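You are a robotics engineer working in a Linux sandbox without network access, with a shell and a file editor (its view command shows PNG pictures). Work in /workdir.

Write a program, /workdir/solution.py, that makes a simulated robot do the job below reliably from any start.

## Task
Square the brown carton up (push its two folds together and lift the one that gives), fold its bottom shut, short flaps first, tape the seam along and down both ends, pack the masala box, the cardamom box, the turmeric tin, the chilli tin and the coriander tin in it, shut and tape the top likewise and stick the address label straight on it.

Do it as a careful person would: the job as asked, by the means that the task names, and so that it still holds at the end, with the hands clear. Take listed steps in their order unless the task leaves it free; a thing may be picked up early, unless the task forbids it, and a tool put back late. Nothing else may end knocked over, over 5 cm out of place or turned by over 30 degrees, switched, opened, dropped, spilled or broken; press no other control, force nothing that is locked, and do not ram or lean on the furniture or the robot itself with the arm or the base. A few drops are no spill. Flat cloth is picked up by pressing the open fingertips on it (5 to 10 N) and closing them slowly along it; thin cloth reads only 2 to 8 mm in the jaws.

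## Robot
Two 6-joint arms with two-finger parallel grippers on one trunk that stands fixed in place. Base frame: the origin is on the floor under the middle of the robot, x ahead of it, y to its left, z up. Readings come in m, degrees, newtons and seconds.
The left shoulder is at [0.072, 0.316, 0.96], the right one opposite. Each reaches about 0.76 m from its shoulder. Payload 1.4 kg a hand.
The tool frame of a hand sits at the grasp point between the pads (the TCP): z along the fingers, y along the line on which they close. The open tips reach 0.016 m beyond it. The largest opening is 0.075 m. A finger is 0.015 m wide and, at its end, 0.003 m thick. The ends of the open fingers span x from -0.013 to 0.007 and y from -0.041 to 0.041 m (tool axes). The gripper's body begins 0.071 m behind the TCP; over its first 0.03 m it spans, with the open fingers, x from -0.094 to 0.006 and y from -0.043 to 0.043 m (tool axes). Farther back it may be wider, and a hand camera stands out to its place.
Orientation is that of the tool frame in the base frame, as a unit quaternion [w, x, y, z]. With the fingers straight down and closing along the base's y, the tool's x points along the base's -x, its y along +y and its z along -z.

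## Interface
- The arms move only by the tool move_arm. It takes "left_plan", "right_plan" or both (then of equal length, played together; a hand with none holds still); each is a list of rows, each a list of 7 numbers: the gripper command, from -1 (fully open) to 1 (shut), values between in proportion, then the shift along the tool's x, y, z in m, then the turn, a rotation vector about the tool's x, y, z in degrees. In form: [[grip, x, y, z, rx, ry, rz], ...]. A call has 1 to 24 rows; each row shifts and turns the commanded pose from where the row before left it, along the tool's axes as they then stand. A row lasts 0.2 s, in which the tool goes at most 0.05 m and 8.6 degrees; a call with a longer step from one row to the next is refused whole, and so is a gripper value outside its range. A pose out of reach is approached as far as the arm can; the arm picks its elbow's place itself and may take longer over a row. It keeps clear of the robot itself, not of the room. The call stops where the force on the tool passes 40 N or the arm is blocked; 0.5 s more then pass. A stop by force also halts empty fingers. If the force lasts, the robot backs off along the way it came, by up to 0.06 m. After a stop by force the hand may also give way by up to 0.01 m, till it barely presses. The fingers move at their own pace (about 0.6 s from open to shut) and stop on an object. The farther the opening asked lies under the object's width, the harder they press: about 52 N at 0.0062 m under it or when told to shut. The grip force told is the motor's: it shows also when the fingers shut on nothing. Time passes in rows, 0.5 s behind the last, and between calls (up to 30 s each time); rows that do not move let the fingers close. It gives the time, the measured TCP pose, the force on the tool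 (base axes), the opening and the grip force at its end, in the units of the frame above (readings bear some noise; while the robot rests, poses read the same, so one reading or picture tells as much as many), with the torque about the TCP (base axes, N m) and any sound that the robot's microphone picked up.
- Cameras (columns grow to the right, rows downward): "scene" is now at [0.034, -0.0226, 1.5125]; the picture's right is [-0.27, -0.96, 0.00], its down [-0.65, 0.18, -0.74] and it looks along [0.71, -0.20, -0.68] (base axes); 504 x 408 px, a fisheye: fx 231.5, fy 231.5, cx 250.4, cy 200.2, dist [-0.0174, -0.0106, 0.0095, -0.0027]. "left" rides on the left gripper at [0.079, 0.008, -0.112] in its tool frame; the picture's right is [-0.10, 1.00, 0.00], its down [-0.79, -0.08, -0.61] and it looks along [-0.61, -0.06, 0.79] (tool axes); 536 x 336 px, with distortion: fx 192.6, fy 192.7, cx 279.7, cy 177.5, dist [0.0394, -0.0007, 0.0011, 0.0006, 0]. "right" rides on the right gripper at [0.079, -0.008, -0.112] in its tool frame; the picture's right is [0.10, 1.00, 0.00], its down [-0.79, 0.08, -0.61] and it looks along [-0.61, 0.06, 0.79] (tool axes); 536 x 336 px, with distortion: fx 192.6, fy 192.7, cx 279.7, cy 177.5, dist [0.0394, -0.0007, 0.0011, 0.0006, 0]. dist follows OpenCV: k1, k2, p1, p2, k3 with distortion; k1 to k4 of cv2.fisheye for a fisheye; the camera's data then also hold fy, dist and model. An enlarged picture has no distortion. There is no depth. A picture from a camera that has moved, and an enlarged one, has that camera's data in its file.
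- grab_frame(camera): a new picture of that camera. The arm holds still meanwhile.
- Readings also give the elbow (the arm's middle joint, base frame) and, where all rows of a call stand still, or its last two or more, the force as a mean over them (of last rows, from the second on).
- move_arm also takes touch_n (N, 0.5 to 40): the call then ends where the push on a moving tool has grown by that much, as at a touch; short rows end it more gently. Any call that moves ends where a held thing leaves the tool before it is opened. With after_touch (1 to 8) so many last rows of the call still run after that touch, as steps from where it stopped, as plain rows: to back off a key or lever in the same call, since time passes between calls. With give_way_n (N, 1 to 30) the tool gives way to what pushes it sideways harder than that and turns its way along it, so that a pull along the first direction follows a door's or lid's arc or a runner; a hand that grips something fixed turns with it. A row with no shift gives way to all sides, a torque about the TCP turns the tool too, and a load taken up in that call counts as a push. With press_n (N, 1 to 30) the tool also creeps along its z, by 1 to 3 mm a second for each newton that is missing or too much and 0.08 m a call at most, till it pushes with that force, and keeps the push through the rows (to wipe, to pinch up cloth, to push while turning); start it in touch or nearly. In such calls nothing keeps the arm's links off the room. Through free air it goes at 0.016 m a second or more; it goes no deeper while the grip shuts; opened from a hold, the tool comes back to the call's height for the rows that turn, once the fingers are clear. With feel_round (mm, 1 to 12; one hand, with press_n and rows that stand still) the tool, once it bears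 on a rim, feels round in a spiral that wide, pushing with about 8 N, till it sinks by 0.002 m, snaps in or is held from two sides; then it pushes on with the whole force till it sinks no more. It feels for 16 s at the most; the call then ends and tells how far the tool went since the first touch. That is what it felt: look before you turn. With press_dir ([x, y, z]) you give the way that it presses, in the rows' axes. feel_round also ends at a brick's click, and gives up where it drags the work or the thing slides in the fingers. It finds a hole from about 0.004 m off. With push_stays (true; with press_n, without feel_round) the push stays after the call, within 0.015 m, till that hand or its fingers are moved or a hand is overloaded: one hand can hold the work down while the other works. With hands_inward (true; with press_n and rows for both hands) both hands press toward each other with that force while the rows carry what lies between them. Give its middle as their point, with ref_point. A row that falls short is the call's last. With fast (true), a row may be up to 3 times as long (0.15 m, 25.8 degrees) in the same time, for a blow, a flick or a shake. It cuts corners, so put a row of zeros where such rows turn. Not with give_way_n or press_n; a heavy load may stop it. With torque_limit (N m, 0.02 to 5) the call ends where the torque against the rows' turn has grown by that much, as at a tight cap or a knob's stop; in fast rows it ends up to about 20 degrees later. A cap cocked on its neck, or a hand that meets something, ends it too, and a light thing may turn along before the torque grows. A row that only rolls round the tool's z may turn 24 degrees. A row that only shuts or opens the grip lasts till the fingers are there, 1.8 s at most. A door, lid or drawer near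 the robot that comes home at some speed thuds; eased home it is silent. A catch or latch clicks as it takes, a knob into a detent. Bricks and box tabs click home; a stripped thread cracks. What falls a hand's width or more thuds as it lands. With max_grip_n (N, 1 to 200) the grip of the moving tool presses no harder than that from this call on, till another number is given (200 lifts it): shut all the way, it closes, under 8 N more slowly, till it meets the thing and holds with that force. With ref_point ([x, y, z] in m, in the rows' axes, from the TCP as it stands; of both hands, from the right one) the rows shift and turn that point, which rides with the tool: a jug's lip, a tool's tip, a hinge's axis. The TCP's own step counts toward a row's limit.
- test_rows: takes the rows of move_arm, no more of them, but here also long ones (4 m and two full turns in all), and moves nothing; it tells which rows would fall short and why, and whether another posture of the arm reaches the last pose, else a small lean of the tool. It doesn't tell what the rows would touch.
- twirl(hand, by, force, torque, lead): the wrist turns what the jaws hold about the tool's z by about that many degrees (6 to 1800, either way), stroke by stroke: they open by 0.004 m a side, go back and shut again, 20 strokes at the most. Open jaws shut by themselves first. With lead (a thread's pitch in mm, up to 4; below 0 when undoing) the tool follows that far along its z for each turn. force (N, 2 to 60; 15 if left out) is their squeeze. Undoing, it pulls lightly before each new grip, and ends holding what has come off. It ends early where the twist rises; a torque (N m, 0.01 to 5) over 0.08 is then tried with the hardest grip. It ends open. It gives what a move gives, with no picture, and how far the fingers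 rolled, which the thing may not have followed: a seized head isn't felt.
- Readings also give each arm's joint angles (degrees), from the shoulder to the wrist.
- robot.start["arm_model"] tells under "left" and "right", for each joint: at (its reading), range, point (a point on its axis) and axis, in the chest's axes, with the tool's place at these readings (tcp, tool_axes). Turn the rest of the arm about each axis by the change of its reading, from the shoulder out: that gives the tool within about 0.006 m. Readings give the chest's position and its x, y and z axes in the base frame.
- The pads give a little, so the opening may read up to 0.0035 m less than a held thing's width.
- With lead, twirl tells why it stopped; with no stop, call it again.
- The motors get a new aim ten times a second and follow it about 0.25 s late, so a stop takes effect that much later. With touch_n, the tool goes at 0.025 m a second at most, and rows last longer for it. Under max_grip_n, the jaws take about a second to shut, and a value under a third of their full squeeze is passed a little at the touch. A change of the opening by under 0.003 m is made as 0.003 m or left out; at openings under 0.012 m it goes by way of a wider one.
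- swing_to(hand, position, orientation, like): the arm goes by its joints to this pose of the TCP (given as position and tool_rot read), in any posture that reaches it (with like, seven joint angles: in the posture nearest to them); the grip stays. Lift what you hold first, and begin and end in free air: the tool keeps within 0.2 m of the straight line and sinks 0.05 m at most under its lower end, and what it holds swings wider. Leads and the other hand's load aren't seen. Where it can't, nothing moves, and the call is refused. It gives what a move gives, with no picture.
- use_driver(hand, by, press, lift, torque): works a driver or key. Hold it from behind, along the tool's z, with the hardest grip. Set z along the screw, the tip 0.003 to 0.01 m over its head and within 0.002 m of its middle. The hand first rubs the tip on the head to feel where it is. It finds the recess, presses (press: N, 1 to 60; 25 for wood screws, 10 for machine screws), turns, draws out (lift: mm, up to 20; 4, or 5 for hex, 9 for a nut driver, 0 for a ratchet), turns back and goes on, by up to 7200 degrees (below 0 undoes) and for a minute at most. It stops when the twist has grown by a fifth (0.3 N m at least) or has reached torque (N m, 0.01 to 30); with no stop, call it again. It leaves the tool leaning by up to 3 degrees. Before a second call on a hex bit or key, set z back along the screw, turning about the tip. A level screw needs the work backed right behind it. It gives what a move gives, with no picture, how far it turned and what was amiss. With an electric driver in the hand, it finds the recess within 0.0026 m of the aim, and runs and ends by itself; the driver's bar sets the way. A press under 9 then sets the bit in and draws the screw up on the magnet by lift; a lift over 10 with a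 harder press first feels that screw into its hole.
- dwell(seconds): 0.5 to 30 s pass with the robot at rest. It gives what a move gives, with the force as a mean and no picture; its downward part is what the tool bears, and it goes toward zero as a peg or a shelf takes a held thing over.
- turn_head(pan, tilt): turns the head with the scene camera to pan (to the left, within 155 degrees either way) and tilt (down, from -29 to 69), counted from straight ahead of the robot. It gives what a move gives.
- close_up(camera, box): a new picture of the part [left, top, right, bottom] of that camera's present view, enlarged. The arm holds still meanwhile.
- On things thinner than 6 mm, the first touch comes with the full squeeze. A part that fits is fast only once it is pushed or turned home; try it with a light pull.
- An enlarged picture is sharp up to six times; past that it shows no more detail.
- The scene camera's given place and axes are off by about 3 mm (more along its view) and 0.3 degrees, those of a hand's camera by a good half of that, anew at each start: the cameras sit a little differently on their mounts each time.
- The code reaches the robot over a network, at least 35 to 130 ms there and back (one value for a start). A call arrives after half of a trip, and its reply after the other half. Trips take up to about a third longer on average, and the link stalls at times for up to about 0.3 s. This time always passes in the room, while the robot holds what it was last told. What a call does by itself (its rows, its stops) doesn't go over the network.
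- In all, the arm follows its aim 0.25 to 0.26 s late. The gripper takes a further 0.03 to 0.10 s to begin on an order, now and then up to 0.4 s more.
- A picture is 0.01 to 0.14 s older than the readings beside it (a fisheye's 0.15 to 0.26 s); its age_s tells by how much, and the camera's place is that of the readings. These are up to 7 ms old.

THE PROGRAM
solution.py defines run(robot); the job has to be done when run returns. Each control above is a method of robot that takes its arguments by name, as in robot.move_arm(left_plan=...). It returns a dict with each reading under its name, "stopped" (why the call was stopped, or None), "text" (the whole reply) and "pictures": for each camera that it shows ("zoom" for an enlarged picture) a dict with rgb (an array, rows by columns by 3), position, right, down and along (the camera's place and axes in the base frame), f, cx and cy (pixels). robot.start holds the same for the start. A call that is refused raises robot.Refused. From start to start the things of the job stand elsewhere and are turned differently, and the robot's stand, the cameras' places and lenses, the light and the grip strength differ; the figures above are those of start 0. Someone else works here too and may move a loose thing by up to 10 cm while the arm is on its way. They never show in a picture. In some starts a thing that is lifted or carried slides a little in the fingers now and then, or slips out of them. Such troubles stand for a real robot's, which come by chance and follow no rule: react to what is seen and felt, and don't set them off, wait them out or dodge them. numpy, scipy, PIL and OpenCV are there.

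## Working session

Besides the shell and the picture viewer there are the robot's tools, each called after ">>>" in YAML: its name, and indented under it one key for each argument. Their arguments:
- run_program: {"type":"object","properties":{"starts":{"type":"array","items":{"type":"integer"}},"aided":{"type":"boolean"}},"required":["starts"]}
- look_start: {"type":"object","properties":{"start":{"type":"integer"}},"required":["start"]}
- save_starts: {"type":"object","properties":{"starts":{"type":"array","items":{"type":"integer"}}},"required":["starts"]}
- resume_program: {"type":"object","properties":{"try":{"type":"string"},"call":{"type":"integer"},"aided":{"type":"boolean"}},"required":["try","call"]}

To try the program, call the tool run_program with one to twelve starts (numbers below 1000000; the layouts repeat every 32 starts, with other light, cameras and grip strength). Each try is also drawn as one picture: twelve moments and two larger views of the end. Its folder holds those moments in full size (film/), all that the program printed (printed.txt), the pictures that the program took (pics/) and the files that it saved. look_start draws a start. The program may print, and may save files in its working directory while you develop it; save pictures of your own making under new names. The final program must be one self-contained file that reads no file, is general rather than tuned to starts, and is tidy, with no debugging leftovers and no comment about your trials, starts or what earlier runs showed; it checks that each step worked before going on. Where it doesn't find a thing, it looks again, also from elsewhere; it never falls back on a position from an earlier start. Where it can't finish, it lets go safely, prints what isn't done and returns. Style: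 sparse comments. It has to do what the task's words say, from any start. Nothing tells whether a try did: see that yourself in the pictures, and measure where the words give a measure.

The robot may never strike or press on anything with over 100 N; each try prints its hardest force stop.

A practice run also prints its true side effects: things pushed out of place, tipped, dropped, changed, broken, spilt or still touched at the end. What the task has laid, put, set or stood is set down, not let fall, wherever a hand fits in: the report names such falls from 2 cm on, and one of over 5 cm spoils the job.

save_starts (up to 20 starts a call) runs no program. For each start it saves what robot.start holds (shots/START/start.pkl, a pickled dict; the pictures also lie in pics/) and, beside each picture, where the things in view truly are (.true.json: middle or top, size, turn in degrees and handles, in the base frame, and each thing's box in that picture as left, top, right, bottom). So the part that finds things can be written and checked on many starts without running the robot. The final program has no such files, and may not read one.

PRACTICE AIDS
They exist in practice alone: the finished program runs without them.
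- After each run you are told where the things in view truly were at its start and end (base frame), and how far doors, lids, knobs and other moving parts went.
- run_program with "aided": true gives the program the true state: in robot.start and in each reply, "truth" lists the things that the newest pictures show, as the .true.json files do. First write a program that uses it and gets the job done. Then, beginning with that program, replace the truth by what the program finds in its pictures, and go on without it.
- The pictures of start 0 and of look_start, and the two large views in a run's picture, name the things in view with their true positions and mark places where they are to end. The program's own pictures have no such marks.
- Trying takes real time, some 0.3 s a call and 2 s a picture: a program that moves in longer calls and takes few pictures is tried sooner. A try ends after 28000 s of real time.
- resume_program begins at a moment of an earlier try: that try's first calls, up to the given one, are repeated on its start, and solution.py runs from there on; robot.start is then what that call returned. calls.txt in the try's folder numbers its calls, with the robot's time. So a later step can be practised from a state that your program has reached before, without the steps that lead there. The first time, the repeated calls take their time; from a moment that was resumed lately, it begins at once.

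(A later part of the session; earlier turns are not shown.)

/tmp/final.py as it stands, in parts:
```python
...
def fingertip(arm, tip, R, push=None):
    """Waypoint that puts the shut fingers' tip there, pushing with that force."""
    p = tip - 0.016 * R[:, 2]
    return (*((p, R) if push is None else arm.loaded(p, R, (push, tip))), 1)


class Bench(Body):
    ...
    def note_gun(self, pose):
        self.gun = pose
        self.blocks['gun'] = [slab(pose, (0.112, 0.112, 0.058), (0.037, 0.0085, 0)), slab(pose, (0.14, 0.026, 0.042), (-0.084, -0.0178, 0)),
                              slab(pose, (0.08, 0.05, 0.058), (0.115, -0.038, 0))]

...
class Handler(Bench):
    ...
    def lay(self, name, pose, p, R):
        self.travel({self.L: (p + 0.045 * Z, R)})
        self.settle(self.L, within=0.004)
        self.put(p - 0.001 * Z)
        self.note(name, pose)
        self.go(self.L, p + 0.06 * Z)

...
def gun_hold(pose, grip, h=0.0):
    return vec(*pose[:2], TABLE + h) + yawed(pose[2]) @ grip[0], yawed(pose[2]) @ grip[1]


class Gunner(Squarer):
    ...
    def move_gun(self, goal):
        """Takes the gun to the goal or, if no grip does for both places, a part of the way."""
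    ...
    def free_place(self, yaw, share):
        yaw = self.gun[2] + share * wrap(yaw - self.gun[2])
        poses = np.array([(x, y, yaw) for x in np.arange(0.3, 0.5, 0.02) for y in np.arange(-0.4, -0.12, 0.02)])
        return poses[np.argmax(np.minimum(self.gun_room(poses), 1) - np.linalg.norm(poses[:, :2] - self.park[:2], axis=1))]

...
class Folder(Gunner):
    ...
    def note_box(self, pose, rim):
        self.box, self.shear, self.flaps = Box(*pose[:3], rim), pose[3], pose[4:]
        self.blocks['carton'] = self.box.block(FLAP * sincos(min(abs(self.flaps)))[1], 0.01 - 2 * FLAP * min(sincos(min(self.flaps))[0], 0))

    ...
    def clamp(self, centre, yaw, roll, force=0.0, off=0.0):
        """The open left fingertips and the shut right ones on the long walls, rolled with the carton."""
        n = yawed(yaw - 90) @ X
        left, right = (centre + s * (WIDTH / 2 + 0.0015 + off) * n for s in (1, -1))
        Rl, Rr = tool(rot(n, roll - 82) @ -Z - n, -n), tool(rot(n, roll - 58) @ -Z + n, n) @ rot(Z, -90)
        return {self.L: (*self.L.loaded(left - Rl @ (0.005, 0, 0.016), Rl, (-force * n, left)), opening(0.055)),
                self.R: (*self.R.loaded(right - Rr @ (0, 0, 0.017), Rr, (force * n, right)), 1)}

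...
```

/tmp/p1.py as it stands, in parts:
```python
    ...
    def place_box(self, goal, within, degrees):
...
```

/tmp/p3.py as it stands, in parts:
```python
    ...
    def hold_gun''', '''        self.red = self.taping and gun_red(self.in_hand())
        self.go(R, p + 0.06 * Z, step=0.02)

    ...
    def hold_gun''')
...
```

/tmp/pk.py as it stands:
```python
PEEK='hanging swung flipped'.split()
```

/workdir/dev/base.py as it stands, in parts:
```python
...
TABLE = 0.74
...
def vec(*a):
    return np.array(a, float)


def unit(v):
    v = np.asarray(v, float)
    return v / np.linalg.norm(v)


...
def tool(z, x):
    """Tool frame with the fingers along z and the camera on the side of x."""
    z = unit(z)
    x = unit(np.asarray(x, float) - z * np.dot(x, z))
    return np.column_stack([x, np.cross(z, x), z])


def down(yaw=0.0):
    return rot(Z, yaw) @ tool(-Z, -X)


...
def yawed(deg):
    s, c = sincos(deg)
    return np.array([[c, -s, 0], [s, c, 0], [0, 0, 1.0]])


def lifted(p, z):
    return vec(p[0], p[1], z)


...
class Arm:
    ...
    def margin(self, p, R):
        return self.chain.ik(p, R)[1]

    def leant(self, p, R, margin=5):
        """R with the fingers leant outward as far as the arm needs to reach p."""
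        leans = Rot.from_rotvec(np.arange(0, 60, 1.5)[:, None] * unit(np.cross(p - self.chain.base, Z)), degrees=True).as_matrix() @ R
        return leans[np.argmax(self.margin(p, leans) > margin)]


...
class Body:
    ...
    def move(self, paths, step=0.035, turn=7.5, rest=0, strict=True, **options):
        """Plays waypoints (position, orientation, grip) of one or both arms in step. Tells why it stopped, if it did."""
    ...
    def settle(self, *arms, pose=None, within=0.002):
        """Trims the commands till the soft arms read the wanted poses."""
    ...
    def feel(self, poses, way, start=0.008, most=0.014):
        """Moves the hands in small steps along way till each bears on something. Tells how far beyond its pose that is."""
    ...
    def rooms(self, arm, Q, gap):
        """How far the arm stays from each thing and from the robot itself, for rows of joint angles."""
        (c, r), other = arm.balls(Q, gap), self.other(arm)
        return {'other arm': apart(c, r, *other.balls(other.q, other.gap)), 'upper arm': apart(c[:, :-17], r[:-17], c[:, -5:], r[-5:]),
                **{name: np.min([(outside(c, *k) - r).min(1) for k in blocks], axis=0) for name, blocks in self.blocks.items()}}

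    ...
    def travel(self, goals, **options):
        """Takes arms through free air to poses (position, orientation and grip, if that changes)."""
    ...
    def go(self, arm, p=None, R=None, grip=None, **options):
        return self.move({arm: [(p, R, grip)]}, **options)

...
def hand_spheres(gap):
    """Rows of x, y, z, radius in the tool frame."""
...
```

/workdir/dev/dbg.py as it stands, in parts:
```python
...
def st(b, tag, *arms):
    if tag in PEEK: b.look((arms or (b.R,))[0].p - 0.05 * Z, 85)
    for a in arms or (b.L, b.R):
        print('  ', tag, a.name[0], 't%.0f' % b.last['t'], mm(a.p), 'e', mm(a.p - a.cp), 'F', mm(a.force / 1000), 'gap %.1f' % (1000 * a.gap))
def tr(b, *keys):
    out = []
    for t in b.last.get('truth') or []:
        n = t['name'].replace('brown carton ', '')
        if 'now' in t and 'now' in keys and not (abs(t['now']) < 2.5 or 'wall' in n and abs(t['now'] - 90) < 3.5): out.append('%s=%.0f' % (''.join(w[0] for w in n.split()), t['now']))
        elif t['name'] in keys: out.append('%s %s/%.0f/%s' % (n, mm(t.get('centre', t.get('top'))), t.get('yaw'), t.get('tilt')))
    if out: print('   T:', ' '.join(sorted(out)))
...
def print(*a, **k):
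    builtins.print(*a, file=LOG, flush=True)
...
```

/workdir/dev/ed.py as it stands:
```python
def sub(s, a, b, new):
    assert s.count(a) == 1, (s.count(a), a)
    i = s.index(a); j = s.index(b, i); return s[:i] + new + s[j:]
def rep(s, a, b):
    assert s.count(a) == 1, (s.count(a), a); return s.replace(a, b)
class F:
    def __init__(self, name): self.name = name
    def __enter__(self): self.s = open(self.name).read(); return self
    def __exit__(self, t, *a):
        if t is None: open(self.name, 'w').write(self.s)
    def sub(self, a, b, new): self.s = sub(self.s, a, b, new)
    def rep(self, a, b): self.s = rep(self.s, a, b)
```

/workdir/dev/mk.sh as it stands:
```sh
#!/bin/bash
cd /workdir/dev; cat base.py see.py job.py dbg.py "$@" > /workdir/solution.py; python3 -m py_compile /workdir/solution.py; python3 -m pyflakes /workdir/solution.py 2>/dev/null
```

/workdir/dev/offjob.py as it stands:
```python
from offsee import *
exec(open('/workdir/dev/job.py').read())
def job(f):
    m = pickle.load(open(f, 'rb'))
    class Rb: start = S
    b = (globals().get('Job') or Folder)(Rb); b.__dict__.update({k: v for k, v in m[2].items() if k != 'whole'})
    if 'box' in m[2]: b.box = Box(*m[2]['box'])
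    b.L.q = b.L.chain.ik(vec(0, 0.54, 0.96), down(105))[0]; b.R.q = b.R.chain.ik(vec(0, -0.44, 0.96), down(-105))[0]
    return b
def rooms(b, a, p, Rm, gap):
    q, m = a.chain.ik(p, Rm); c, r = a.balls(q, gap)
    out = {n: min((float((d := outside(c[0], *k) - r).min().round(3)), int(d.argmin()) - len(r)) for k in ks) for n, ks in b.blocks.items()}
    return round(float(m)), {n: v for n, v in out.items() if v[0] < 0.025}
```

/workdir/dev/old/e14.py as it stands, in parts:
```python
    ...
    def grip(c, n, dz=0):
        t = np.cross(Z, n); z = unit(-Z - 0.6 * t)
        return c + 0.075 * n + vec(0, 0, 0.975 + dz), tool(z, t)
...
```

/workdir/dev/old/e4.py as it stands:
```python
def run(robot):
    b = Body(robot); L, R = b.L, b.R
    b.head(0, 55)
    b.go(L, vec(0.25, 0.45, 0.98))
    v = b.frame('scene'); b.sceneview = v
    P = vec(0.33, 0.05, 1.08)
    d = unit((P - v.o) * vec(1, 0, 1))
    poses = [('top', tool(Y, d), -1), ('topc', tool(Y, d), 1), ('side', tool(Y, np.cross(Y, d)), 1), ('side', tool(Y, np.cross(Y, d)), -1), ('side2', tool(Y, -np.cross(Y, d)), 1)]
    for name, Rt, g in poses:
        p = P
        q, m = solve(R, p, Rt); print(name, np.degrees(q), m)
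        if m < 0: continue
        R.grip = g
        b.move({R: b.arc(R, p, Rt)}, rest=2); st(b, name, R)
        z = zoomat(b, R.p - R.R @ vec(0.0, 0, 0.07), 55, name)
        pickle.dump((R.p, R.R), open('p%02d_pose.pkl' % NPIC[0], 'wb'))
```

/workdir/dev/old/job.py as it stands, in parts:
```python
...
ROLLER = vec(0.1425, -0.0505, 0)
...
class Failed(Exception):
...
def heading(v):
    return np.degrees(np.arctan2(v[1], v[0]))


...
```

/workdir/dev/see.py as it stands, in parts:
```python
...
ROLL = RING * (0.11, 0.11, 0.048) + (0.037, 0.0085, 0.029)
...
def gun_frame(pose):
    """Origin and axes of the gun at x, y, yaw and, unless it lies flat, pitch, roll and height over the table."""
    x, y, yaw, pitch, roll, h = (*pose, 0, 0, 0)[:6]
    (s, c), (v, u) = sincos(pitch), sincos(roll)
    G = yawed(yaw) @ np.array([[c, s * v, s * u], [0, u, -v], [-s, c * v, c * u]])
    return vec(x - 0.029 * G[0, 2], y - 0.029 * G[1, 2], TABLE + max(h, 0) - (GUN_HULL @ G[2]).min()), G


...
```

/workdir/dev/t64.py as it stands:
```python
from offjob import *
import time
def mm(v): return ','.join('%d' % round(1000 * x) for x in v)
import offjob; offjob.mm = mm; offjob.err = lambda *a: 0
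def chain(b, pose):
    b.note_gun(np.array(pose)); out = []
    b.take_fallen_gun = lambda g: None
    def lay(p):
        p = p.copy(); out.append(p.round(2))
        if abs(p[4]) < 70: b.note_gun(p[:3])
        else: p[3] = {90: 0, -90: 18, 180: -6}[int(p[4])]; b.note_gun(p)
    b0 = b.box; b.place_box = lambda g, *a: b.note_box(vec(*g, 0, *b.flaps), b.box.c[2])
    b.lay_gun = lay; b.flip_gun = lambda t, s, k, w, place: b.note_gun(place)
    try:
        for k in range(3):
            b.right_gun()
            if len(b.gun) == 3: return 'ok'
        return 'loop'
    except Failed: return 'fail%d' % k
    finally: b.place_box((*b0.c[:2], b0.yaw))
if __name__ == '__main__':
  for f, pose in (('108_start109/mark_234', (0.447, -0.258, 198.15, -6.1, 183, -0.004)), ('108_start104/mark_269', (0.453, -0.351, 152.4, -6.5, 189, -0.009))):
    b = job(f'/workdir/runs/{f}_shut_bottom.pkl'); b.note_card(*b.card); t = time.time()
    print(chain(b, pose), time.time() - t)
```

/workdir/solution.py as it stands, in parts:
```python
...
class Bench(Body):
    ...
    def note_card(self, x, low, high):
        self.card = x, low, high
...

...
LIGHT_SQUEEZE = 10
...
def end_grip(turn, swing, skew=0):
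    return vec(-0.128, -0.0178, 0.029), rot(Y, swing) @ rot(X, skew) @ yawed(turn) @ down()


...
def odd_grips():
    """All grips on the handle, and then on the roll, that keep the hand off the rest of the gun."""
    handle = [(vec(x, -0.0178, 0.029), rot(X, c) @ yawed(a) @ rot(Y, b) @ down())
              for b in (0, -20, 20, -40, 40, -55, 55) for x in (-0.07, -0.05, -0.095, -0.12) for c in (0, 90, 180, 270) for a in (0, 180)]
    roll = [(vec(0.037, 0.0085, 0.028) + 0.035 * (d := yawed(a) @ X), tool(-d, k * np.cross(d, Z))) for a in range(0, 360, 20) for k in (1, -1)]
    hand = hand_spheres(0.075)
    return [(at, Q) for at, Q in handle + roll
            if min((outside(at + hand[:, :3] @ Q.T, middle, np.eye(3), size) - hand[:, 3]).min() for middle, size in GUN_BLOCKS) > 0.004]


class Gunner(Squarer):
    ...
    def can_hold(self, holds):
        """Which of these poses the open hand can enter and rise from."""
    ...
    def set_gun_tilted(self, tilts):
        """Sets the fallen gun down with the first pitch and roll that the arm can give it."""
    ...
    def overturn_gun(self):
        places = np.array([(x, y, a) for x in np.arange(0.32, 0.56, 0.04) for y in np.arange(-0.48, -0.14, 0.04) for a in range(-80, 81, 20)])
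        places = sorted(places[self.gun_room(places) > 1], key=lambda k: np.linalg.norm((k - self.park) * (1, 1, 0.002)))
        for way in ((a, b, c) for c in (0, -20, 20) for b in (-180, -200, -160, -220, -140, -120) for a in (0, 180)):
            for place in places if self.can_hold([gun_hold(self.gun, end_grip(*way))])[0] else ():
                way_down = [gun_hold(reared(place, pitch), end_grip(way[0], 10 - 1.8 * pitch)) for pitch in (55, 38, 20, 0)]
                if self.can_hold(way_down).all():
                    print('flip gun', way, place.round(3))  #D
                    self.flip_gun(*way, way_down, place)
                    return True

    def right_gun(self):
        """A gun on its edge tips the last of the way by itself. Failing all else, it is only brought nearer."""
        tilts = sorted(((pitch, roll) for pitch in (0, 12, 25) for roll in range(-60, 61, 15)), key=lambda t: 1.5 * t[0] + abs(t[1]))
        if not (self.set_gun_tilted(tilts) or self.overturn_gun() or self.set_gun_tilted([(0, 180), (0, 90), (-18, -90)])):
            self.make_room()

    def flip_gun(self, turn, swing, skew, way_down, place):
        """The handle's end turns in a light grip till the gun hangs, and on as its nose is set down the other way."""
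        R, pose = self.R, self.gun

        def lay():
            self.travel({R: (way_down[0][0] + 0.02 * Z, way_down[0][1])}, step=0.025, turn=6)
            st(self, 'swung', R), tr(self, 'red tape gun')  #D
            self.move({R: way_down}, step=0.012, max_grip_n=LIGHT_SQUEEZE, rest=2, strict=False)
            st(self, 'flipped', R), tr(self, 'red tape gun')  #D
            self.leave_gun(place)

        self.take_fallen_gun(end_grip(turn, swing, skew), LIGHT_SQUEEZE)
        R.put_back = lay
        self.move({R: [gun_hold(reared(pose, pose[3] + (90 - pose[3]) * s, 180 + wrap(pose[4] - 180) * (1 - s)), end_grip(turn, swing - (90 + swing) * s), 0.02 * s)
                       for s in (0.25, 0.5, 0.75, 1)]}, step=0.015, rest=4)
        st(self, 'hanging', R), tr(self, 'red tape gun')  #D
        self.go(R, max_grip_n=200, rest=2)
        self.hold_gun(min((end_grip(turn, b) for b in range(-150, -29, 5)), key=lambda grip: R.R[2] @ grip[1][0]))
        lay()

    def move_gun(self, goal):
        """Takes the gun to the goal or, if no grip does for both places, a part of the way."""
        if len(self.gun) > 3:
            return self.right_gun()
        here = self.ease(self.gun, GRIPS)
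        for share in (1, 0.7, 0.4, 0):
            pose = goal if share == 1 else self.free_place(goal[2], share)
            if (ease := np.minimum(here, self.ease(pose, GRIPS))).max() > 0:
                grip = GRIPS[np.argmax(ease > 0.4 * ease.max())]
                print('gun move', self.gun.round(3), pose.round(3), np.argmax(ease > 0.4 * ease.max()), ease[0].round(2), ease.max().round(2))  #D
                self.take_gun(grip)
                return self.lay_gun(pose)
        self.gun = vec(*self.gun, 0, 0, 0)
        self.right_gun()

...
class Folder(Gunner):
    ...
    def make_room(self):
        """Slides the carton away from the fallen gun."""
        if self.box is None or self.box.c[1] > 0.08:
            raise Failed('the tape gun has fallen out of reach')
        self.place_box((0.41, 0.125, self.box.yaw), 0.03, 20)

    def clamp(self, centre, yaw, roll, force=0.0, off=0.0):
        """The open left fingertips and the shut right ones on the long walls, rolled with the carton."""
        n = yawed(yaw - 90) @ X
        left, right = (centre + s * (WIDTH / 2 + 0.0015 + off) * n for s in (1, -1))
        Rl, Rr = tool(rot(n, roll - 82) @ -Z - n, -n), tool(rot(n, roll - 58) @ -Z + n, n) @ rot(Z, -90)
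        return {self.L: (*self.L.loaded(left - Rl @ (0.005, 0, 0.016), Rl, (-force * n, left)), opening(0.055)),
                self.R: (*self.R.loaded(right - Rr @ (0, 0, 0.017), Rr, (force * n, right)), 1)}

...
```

View /tmp/a.png

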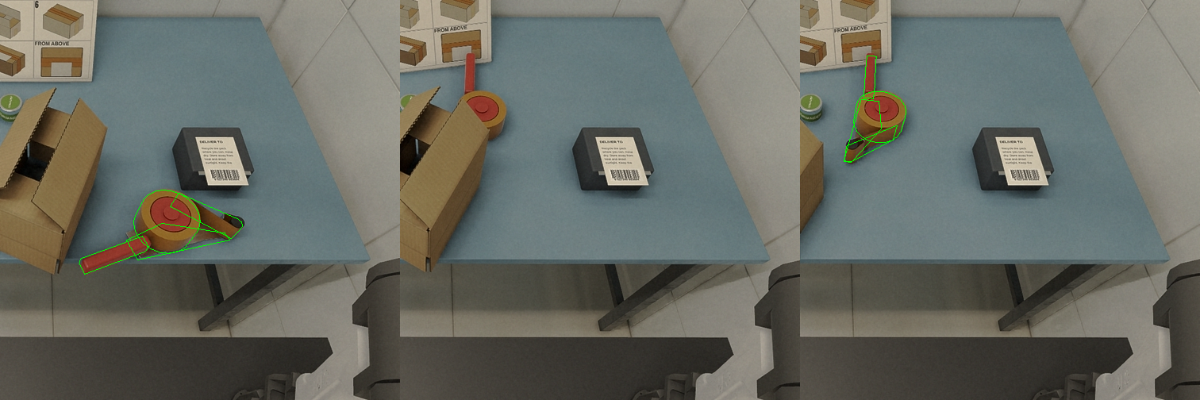

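```bash
cd /workdir/dev; python3 - <<'EOF'
from ed import *
with F('job.py') as f:
    f.sub('''    def right_gun(self):''', '''    def flip_gun(''', '''    def draw_gun(self):
        """Draws the lying gun nearer under a fingertip."""
        R, (p, G) = self.R, gun_frame(self.gun)
        start, by = lifted(p + G @ (0.055, -0.008, 0.029), TABLE + 0.058), lifted(self.free_place(0, 0) - self.gun[:3], 0)

        def press(s, h=0.0, force=0.0):
            tip = start + s * by + h * Z
            return fingertip(R, tip, R.leant(tip + 0.05 * Z, down(heading(start - R.chain.base))), force * (0.5 * (s > 0) * unit(by) - Z))

        if abs(G[2, 2]) > 0.85 and np.linalg.norm(by) > 0.04 and R.margin(*press(0, 0.04)[:2]) > 0:
            self.travel({R: press(0, 0.04)})
            self.settle(R, within=0.004)
            deep = self.feel({R: press(0)}, -Z, 0.015)[R]
            self.move({R: [press(s, -deep, 12) for s in np.linspace(0, 1, 6)]}, step=0.014, rest=1)
            st(self, 'drawn', R)  #D
            self.go(R, *press(1, 0.05))
            return True

    def right_gun(self):
        """A gun on its edge tips the last of the way by itself. Failing all else, it is only brought nearer."""
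        tilts = sorted(((pitch, roll) for pitch in (0, 12, 25) for roll in range(-60, 61, 15)), key=lambda t: 1.5 * t[0] + abs(t[1]))
        if not (self.set_gun_tilted(tilts) or self.overturn_gun() or self.make_room() or self.draw_gun()
                or self.set_gun_tilted([(0, 180), (0, 90), (-18, -90)])):
            raise Failed('the tape gun has fallen out of reach')

''')
    f.sub('''        if self.box is None or self.box.c[1] > 0.08:''', '''    def clamp(self, centre''', '''        if self.box is not None and self.box.c[1] < 0.07:
            self.place_box((0.41, 0.125, self.box.yaw), 0.03, 20)
            return True

''')
EOF
./mk.sh e4.py /tmp/pk.py
```

```text
(no output)
```

>>> resume_program:
  try: "108_start109"
  call: 234
  aided: true

```text
start 109: the program ran to its end; ended at 903 s after 48 calls; force stops 0; side effects: tape gun on the floor; picture: runs/118_start109/film.png
truly, at the start (base frame, m): brown carton middle [0.515, 0.125, 0.742], turned -90.0 degrees; masala box middle [0.437, 0.509, 0.758], turned 112.0 degrees; brown carton inside top [0.47, 0.125, 0.818], turned -90.0 degrees; cardamom box middle [0.701, 0.23, 0.758], turned 124.0 degrees; turmeric tin middle [0.415, 0.367, 0.76], turned -147.0 degrees; chilli tin middle [0.555, 0.395, 0.76], turned -81.0 degrees; coriander tin middle [0.689, 0.036, 0.76], turned -8.0 degrees; address label middle [0.505, -0.38, 0.815], turned -90.0 degrees; label feeder middle [0.531, -0.38, 0.777], turned -90.0 degrees; red tape gun middle [0.538, -0.231, 0.769], turned 2.0 degrees; brown carton right bottom flap middle [0.43, -0.06, 0.744], turned to -0.0 degrees (shut 90.0, open 0.0); brown carton back bottom flap middle [0.426, -0.025, 0.751], turned to 0.0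 degrees (shut 90.0, open 0.0)
truly, at the end (base frame, m): brown carton middle [0.447, 0.111, 0.866], turned 137.0 degrees; masala box middle [0.437, 0.509, 0.758], turned 112.0 degrees; cardamom box middle [0.701, 0.23, 0.758], turned 124.0 degrees; turmeric tin middle [0.373, 0.618, 0.76], turned -113.0 degrees; chilli tin middle [0.555, 0.395, 0.76], turned -81.0 degrees; coriander tin middle [0.689, 0.036, 0.76], turned -8.0 degrees; address label middle [0.505, -0.38, 0.815], turned -90.0 degrees
truly, parts that move: brown carton right bottom flap turns from 90 (shut) to 0 (open) degrees: -0 at the start, -0 to 97.4 on the way, 97.3 at the end; brown carton back bottom flap turns from 90 (shut) to 0 (open) degrees: 0 at the start, 0 to 46.4 on the way, 46.2 at the end; brown carton front bottom flap turns from 90 (shut) to 0 (open) degrees: 45.8 at the start, 45.6 to 45.8 on the way, 45.6 at the end; brown carton front top flap turns from 90 (shut) to 0 (open) degrees: 1.5 at the start, 1.3 to 2.7 on the way, 1.3 at the end; brown carton left bottom flap turns from 90 (shut) to 0 (open) degrees: 96.3 at the start, 96.3 to 96.3 on the way, 96.3 at the end; brown carton right wall turns from 90 (shut) to 0 (open) degrees: 87.4 at the start, 87.4 to 87.4 on the way, 87.4 at the end; brown carton right top flap turns from 90 (shut) to 0 (open) degrees: 0.3 at the start, 0.3 to 0.3 on the way, 0.3 at the end; brown carton back wall turns from 90 (shut) to 0 (open) degrees: 92.6 at the start, 92.6 to 92.6 on the way, 92.6 at the end
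```

```bash
cd /workdir; ./lg1 118 109 . 150 | grep -v "pinch\|steered\|seen box\|T: bc"
```

```text
resumed after shut_bottom 0.0008
== drop 1
gun hover (([-2., -2., -1.]), (-1.6))
 gun r t812 339,-199,767 e 0,-1,0 F -1,-1,3 gap 21.9
 [t=833.8] heard: thud
UPSET drop dropped
fallen [ 0.536 -0.279 174.4 -4.25 183. 0. ] [0.65 0.79 0.19]
flip gun (0, -220, 0) [ 0.36 -0.28 -60. ]
fallen [ 0.536 -0.269 172.6 -1.2 183.75 0. ] [0.65 1.04 0.3 ]
fallen hover -2,6,-4
 gun r t869 664,-303,767 e 3,1,1 F -3,0,2 gap 22.0
 hanging r t878 390,-288,1038 e 5,-6,-5 F 5,0,0 gap 22.0
 T: red tape gun 367,-269,894/173/101
 swung r t887 322,-283,1004 e -18,-2,-1 F 1,1,4 gap 21.8
 T: red tape gun 341,-313,862/-82/77
 [t=891.0] heard: thud, thud
 [t=891.0] STOP stopped in row 13 (right hand): the held thing left the tool
UPSET move_gun stopped in row 13 (right hand): the held thing left the tool; the commanded pose is now the measured one
fallen [ 0.988 -0.037 58.4 28.2 90. 0. ] [ 0. -0.4 0.26]
fallen [ 0.764 -0.066 358.6 35.6 180.75 -0.232] [-1.5 -0.09 0.3 ]
FAILED the tape gun is not to be seen
```

```bash
cd /workdir/dev; python3 - <<'EOF'
from ed import *
with F('job.py') as f:
    f.rep("end_grip(way[0], 10 - 1.8 * pitch)) for pitch in (55, 38, 20, 0)]", "end_grip(way[0], 10 - 1.85 * pitch)) for pitch in range(60, -1, -15)]")
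    f.rep("key=lambda k: np.linalg.norm((k - self.park) * (1, 1, 0.002)))", "key=lambda k: np.linalg.norm((k - self.park - 0.08 * X) * (1, 1, 0.002)))")
    f.rep("way_down[0][0] + 0.02 * Z, way_down[0][1])}, step=0.025, turn=6)", "way_down[0][0] + 0.045 * Z, way_down[0][1])}, step=0.025, turn=6, max_grip_n=200)")
    f.rep("step=0.012, max_grip_n=LIGHT_SQUEEZE, rest=2, strict=False)", "step=0.012, rest=2, strict=False)")
    f.sub("        self.go(R, max_grip_n=200, rest=2)", "    def move_gun(", '''        self.hold_gun(min((end_grip(turn, b) for b in range(-150, -29, 5)), key=lambda grip: R.R[2] @ grip[1][0]))
        self.travel({R: (vec(0.35, -0.28, TABLE + 0.305), tool(-Z, np.cross(way_down[0][1][:, 1], -Z)))}, step=0.015, turn=6, rest=3)
        self.go(R, max_grip_n=200, rest=2)
        st(self, 'hanging', R), tr(self, 'red tape gun')  #D
        self.hold_gun(end_grip(turn, -101))
        lay()

''')
EOF
./mk.sh e4.py /tmp/pk.py
```

```text
(no output)
```

>>> resume_program:
  try: "108_start109"
  call: 234
  aided: true

```text
start 109: the program ran to its end; ended at 1097 s after 102 calls; force stops 0; side effects: tape gun on the floor; picture: runs/119_start109/film.png
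truly, at the start (base frame, m): brown carton middle [0.515, 0.125, 0.742], turned -90.0 degrees; masala box middle [0.437, 0.509, 0.758], turned 112.0 degrees; brown carton inside top [0.47, 0.125, 0.818], turned -90.0 degrees; cardamom box middle [0.701, 0.23, 0.758], turned 124.0 degrees; turmeric tin middle [0.415, 0.367, 0.76], turned -147.0 degrees; chilli tin middle [0.555, 0.395, 0.76], turned -81.0 degrees; coriander tin middle [0.689, 0.036, 0.76], turned -8.0 degrees; address label middle [0.505, -0.38, 0.815], turned -90.0 degrees; label feeder middle [0.531, -0.38, 0.777], turned -90.0 degrees; red tape gun middle [0.538, -0.231, 0.769], turned 2.0 degrees; brown carton right bottom flap middle [0.43, -0.06, 0.744], turned to -0.0 degrees (shut 90.0, open 0.0); brown carton back bottom flap middle [0.426, -0.025, 0.751], turned to 0.0 degrees (shut 90.0, open 0.0)
truly, at the end (base frame, m): brown carton middle [0.494, 0.101, 0.866], turned 140.0 degrees; masala box middle [0.437, 0.509, 0.758], turned 112.0 degrees; cardamom box middle [0.701, 0.23, 0.758], turned 124.0 degrees; turmeric tin middle [0.373, 0.618, 0.76], turned -113.0 degrees; chilli tin middle [0.555, 0.395, 0.76], turned -81.0 degrees; coriander tin middle [0.689, 0.036, 0.76], turned -8.0 degrees; address label middle [0.505, -0.38, 0.815], turned -90.0 degrees
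truly, parts that move: brown carton right bottom flap turns from 90 (shut) to 0 (open) degrees: -0 at the start, -0 to 97.4 on the way, 97 at the end; brown carton back bottom flap turns from 90 (shut) to 0 (open) degrees: 0 at the start, 0 to 49.8 on the way, 46.2 at the end; brown carton front bottom flap turns from 90 (shut) to 0 (open) degrees: 45.8 at the start, 45.5 to 45.8 on the way, 45.5 at the end; brown carton front top flap turns from 90 (shut) to 0 (open) degrees: 1.5 at the start, 1.4 to 2.8 on the way, 1.5 at the end; brown carton left bottom flap turns from 90 (shut) to 0 (open) degrees: 96.3 at the start, 96.3 to 96.3 on the way, 96.3 at the end; brown carton right wall turns from 90 (shut) to 0 (open) degrees: 87.4 at the start, 87.4 to 87.4 on the way, 87.4 at the end; brown carton right top flap turns from 90 (shut) to 0 (open) degrees: 0.3 at the start, 0.3 to 0.3 on the way, 0.3 at the end; brown carton back wall turns from 90 (shut) to 0 (open) degrees: 92.6 at the start, 92.6 to 92.6 on the way, 92.6 at the end
```

```bash
cd /workdir; ./lg1 119 109 . 190 | grep -v "pinch\|steered\|seen box\|T: bc"
```

```text
resumed after shut_bottom 0.0008
== drop 1
gun hover (([-3., -2., -1.]), (-1.4))
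 gun r t811 341,-199,767 e 1,-1,0 F 0,0,3 gap 21.9
UPSET drop dropped
fallen [ 1.039 -0.076 203.65 61.7 175.5 0. ] [0. 0.1 0.24]
AGAIN the tape gun is not in its place
 drawn r t926 410,-266,810 e 2,5,1 F 5,3,6 gap 0.0
fallen [ 0.45 -0.24 204.8 -9.6 2.25 0.001] [ 1.31 0.77 -0.54]
AGAIN the tape gun is not in its place
gun move [ 0.46 -0.242 210.8 ] [ 0.375 -0.24 -70. ] 5 -14.55 1.0
gun hover (([-4., 2., -1.]), (-1.4))
 gun r t957 524,-182,767 e -1,-2,1 F 1,1,3 gap 22.1
 laid r t969 334,-173,770 e 5,-7,5 F -2,1,1 gap 21.8
== drop 4
gun hover (([-3., -2., -1.]), (-1.5))
 gun r t1060 354,-206,766 e -1,-1,-1 F -1,-1,1 gap 21.9
 TIGHT route right [ 0.013 -0.005 -0.005] drop
 [t=1080.1] heard: thud, thud
UPSET drop dropped
fallen [ 1.046 -0.073 204.7 57.2 181.5 0. ] [0. 0.1 0.23]
fallen [ 0.776 -0.064 -5.6 35.6 204. -0.232] [-1.5 -0.07 0.2 ]
FAILED the tape gun is not to be seen
```

```bash
cd /workdir/dev; sed -i 's/    for k in (1, 4.*/    for k in (1, 0, 1, 1, 2):/' e4.py; ./mk.sh e4.py /tmp/pk.py
```

```text
(no output)
```

>>> resume_program:
  try: "108_start109"
  call: 234
  aided: true

```text
start 109: the program ran to its end; ended at 901 s after 43 calls; force stops 0; side effects: none; picture: runs/120_start109/film.png
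truly, at the start (base frame, m): brown carton middle [0.515, 0.125, 0.742], turned -90.0 degrees; masala box middle [0.437, 0.509, 0.758], turned 112.0 degrees; brown carton inside top [0.47, 0.125, 0.818], turned -90.0 degrees; cardamom box middle [0.701, 0.23, 0.758], turned 124.0 degrees; turmeric tin middle [0.415, 0.367, 0.76], turned -147.0 degrees; chilli tin middle [0.555, 0.395, 0.76], turned -81.0 degrees; coriander tin middle [0.689, 0.036, 0.76], turned -8.0 degrees; address label middle [0.505, -0.38, 0.815], turned -90.0 degrees; label feeder middle [0.531, -0.38, 0.777], turned -90.0 degrees; red tape gun middle [0.538, -0.231, 0.769], turned 2.0 degrees; brown carton right bottom flap middle [0.43, -0.06, 0.744], turned to -0.0 degrees (shut 90.0, open 0.0); brown carton back bottom flap middle [0.426, -0.025, 0.751], turned to 0.0 degrees (shut 90.0, open 0.0)
truly, at the end (base frame, m): brown carton middle [0.45, 0.191, 0.866], turned 152.0 degrees; masala box middle [0.437, 0.509, 0.758], turned 112.0 degrees; cardamom box middle [0.701, 0.23, 0.758], turned 124.0 degrees; turmeric tin middle [0.373, 0.618, 0.76], turned -113.0 degrees; chilli tin middle [0.555, 0.395, 0.76], turned -81.0 degrees; coriander tin middle [0.689, 0.036, 0.76], turned -8.0 degrees; address label middle [0.505, -0.38, 0.815], turned -90.0 degrees
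truly, parts that move: brown carton right bottom flap turns from 90 (shut) to 0 (open) degrees: -0 at the start, -0 to 97.4 on the way, 97.2 at the end; brown carton back bottom flap turns from 90 (shut) to 0 (open) degrees: 0 at the start, 0 to 46.4 on the way, 46.2 at the end; brown carton front bottom flap turns from 90 (shut) to 0 (open) degrees: 45.8 at the start, 45.6 to 45.8 on the way, 45.6 at the end; brown carton front top flap turns from 90 (shut) to 0 (open) degrees: 1.5 at the start, 1.4 to 2.7 on the way, 1.4 at the end; brown carton left bottom flap turns from 90 (shut) to 0 (open) degrees: 96.3 at the start, 96.3 to 96.3 on the way, 96.3 at the end; brown carton right wall turns from 90 (shut) to 0 (open) degrees: 87.4 at the start, 87.4 to 87.4 on the way, 87.4 at the end; brown carton right top flap turns from 90 (shut) to 0 (open) degrees: 0.3 at the start, 0.3 to 0.3 on the way, 0.3 at the end; brown carton back wall turns from 90 (shut) to 0 (open) degrees: 92.6 at the start, 92.6 to 92.6 on the way, 92.6 at the end
```

```bash
cd /workdir; ./lg1 120 109 . 220 | grep -v "pinch\|steered\|seen box\|T: bc\|gun hover\| gun r \|AGAIN"
```

```text
resumed after shut_bottom 0.0008
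== drop 1
 [t=833.3] heard: thud
UPSET drop dropped
fallen [ 0.67 -0.177 182.4 -6.55 -82.5 0. ] [ 1.27 0.89 -0.35]
fallen [ 0.669 -0.178 182.45 -6.1 -81. 0. ] [ 1.24 0.89 -0.34]
FAILED the tape gun has fallen out of reach
```

```bash
cd /workdir/dev; cat > t65.py <<'EOF'
from t64 import *
b = job(f'/workdir/runs/108_start109/mark_234_shut_bottom.pkl'); b.note_card(*b.card)
b.note_box(vec(0.41, 0.125, 152, 0, *b.flaps), b.box.c[2])
b.note_gun(vec(0.669, -0.178, 182.45, -6.1, -81, 0))
for g in odd_grips():
    p, Q = gun_hold(b.gun, g)
    if Q[2, 2] < -0.2 and b.R.margin(p, Q) > -5: print(mm(g[0]), Q[:, 2].round(1), mm(p), rooms(b, b.R, p, Q, 0.075), b.can_hold([(p, Q)]))
EOF
python3 t65.py
```

```text
55,-22,28 [ 0.4 -0.1 -0.9] 617,-176,829 (0, {'gun': (0.007, -95)}) [False]
```

```bash
cd /workdir/dev; python3 - <<'EOF'
from ed import *
with F('job.py') as f:
    f.rep('''        """Draws the lying gun nearer under a fingertip."""''', '''        """Draws the gun nearer under a fingertip."""''')
    f.rep('''        start, by = lifted(p + G @ (0.055, -0.008, 0.029), TABLE + 0.058), lifted(self.free_place(0, 0) - self.gun[:3], 0)
''', '''        start, by = p + lifted(G @ ROLL.mean(0), (ROLL @ G[2]).max() + 0.005), lifted(self.free_place(0, 0) - self.gun[:3], 0)
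''')
    f.rep("if abs(G[2, 2]) > 0.85 and np.linalg.norm(by)", "if np.linalg.norm(by)")
    f.rep("for a in range(0, 360, 20) for k in (1, -1)]", "for a in range(0, 360, 8) for k in (1, -1)]")
EOF
python3 t65.py; ./mk.sh e4.py /tmp/pk.py
```

```text
57,-21,28 [ 0.5 -0.1 -0.9] 615,-176,828 (10, {'gun': (0.007, -95)}) [ True]
60,-18,28 [ 0.6 -0.1 -0.8] 611,-177,826 (21, {'gun': (0.007, -95)}) [ True]
```

>>> resume_program:
  try: "108_start109"
  call: 234
  aided: true

```text
start 109: the program ran to its end; ended at 1994 s after 367 calls; force stops 0; side effects: none; picture: runs/121_start109/film.png
truly, at the start (base frame, m): brown carton middle [0.515, 0.125, 0.742], turned -90.0 degrees; masala box middle [0.437, 0.509, 0.758], turned 112.0 degrees; brown carton inside top [0.47, 0.125, 0.818], turned -90.0 degrees; cardamom box middle [0.701, 0.23, 0.758], turned 124.0 degrees; turmeric tin middle [0.415, 0.367, 0.76], turned -147.0 degrees; chilli tin middle [0.555, 0.395, 0.76], turned -81.0 degrees; coriander tin middle [0.689, 0.036, 0.76], turned -8.0 degrees; address label middle [0.505, -0.38, 0.815], turned -90.0 degrees; label feeder middle [0.531, -0.38, 0.777], turned -90.0 degrees; red tape gun middle [0.538, -0.231, 0.769], turned 2.0 degrees; brown carton right bottom flap middle [0.43, -0.06, 0.744], turned to -0.0 degrees (shut 90.0, open 0.0); brown carton back bottom flap middle [0.426, -0.025, 0.751], turned to 0.0 degrees (shut 90.0, open 0.0)
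truly, at the end (base frame, m): brown carton middle [0.431, 0.199, 0.866], turned 162.0 degrees; masala box middle [0.437, 0.509, 0.758], turned 112.0 degrees; cardamom box middle [0.701, 0.23, 0.758], turned 124.0 degrees; turmeric tin middle [0.373, 0.618, 0.76], turned -113.0 degrees; chilli tin middle [0.555, 0.395, 0.76], turned -81.0 degrees; coriander tin middle [0.689, 0.036, 0.76], turned -8.0 degrees; address label middle [0.505, -0.38, 0.815], turned -90.0 degrees
truly, parts that move: brown carton right bottom flap turns from 90 (shut) to 0 (open) degrees: -0 at the start, -0 to 97.4 on the way, 96.9 at the end; brown carton back bottom flap turns from 90 (shut) to 0 (open) degrees: 0 at the start, 0 to 46.4 on the way, 45.9 at the end; brown carton front bottom flap turns from 90 (shut) to 0 (open) degrees: 45.8 at the start, 45.3 to 45.8 on the way, 45.3 at the end; brown carton front top flap turns from 90 (shut) to 0 (open) degrees: 1.5 at the start, -0.3 to 3 on the way, 1.5 at the end; brown carton left bottom flap turns from 90 (shut) to 0 (open) degrees: 96.3 at the start, 96.1 to 96.3 on the way, 96.1 at the end; brown carton right wall turns from 90 (shut) to 0 (open) degrees: 87.4 at the start, 87.4 to 88.9 on the way, 87.4 at the end; brown carton right top flap turns from 90 (shut) to 0 (open) degrees: 0.3 at the start, 0.3 to 0.3 on the way, 0.3 at the end; brown carton back wall turns from 90 (shut) to 0 (open) degrees: 92.6 at the start, 91.1 to 92.6 on the way, 92.6 at the end
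```

```bash
cd /workdir; ./lg1 121 109 . 260 | grep -v "pinch\|steered\|seen box\|T: bc\|gun hover\| gun r \|AGAIN"
```

```text
resumed after shut_bottom 0.0008
== drop 1
 [t=834.3] right hand out of reach, approached as far as the arm can: row 1 (row 1: the arm can't take that pose from this posture; short by 0.0 m and 5.0 degrees)
 [t=834.3] heard: thud
UPSET drop dropped
gun move [ 0.579 -0.108 182.725] [ 0.375 -0.24 -70. ] 45 -14.68 0.45
 [t=861.2] right hand out of reach, approached as far as the arm can: row 16 (row 16: the arm is stretched; short by 0.012 m and 1.0 degrees)
UPSET move_gun the tape gun has been moved
gun move [ 0.579 -0.108 182.8 ] [ 0.375 -0.24 -70. ] 45 -14.69 0.44
 laid r t919 326,-168,776 e -4,-2,11 F -4,0,15 gap 21.8
gun move [ 0.381 -0.229 301.975] [ 0.375 -0.24 -70. ] 0 1.0 1.0
 laid r t957 329,-166,768 e 0,0,2 F -1,0,-2 gap 21.8
== drop 0
UPSET drop dropped
 drawn r t1154 412,-245,815 e 0,0,0 F 6,0,-2 gap 0.0
gun move [ 0.528 -0.231 165. ] [ 0.375 -0.24 -70. ] 21 -12.88 1.0
 laid r t1200 326,-167,773 e -3,-1,8 F -3,1,12 gap 21.8
gun move [ 0.379 -0.24 300.725] [ 0.375 -0.24 -70. ] 0 1.0 1.0
 laid r t1236 331,-165,766 e 2,1,1 F -1,0,1 gap 21.8
== drop 1
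UPSET drop dropped
fallen [ 0.533 -0.17 154.9 -22.5 -93. 0. ] [ 1. 0.6 -0.21]
fallen [ 0.531 -0.171 154.2 -23.1 -94.5 0.001] [ 1.01 0.55 -0.22]
tilt gun 3 [ 0.48 -0.22 230. 0. -30. 0. ] 52,-23,28 [-0.44 0.9 -0. ]
fallen [ 0.544 -0.161 151.4 -21.7 -113.25 0. ] [ 0.45 0.67 -0.32]
fallen hover -5,8,4
 laid r t1450 433,-250,799 e 2,-3,7 F -3,0,2 gap 54.6
gun move [ 0.456 -0.218 246.775] [ 0.375 -0.24 -70. ] 1 -4.32 1.0
 laid r t1497 332,-169,769 e 3,-2,4 F -3,-1,4 gap 21.8
== drop 1
UPSET drop dropped
fallen [ 0.994 -0.048 52.85 27.2 90. 0. ] [ 0. -0.4 0.29]
 drawn r t1705 435,-273,814 e 5,4,-1 F 5,4,6 gap 0.0
gun move [ 0.461 -0.248 205.975] [ 0.375 -0.24 -70. ] 5 -15.77 1.0
 laid r t1747 333,-167,768 e 4,-1,3 F -1,0,2 gap 21.8
== drop 2
 TIGHT route right [ 0.027 -0.007 -0.007] take_gun
 [t=1850.6] heard: thud
UPSET drop dropped
fallen [ 0.721 -0.147 163.25 -22. -93. 0. ] [ 0.91 0.68 -0.15]
fallen [ 0.72 -0.146 163.1 -22.2 -93. 0. ] [ 0.89 0.66 -0.1 ]
 drawn r t1945 417,-237,861 e 0,0,-7 F -1,0,-2 gap 0.0
fallen [ 0.766 -0.169 165.5 -22. -90. 0. ] [ 0.71 0.69 -0. ]
 drawn r t1983 419,-238,866 e 3,-2,-6 F 5,2,0 gap 0.0
fallen [ 0.797 -0.188 164.5 -22.2 -90. 0. ] [ 0.66 0.67 -0.01]
FAILED the tape gun has fallen out of reach
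```

```bash
cd /workdir/dev; python3 - <<'EOF'
from ed import *
with F('job.py') as f:
    f.sub('''    """All grips on the handle''', '''    handle = [(vec(x''', '''    """All grips on the handle, and then on the roll and the roller, that keep the hand off the rest of the gun."""
''')
    f.sub('''    roll = [(vec(0.037, 0.0085, 0.028)''', '''    hand = hand_spheres(0.075)''', '''    roll = [(middle + out * (d := yawed(a) @ X), tool(-d, k * np.cross(d, Z)))
            for middle, out in ((ROLL.mean(0), 0.035), (ROLLER, -0.004)) for a in range(0, 360, 8) for k in (1, -1)]
''')
EOF
sed -i 's/vec(0.669.*/vec(0.72, -0.146, 163.1, -22.2, -93, 0))/' t65.py; python3 t65.py | tail -4; ./upto stick_label
```

```text
139,-48,29 [ 0.6 -0.1 -0.8] 613,-116,889 (9, {'gun': (0.008, -109)}) [False]
139,-49,29 [ 0.7 -0.2 -0.7] 614,-116,889 (17, {'gun': (0.008, -111)}) [ True]
139,-49,29 [ 0.8 -0.2 -0.6] 614,-117,890 (24, {'gun': (0.008, -111)}) [ True]
139,-50,29 [ 0.8 -0.2 -0.5] 615,-117,890 (29, {'gun': (0.008, -111)}) [ True]
```

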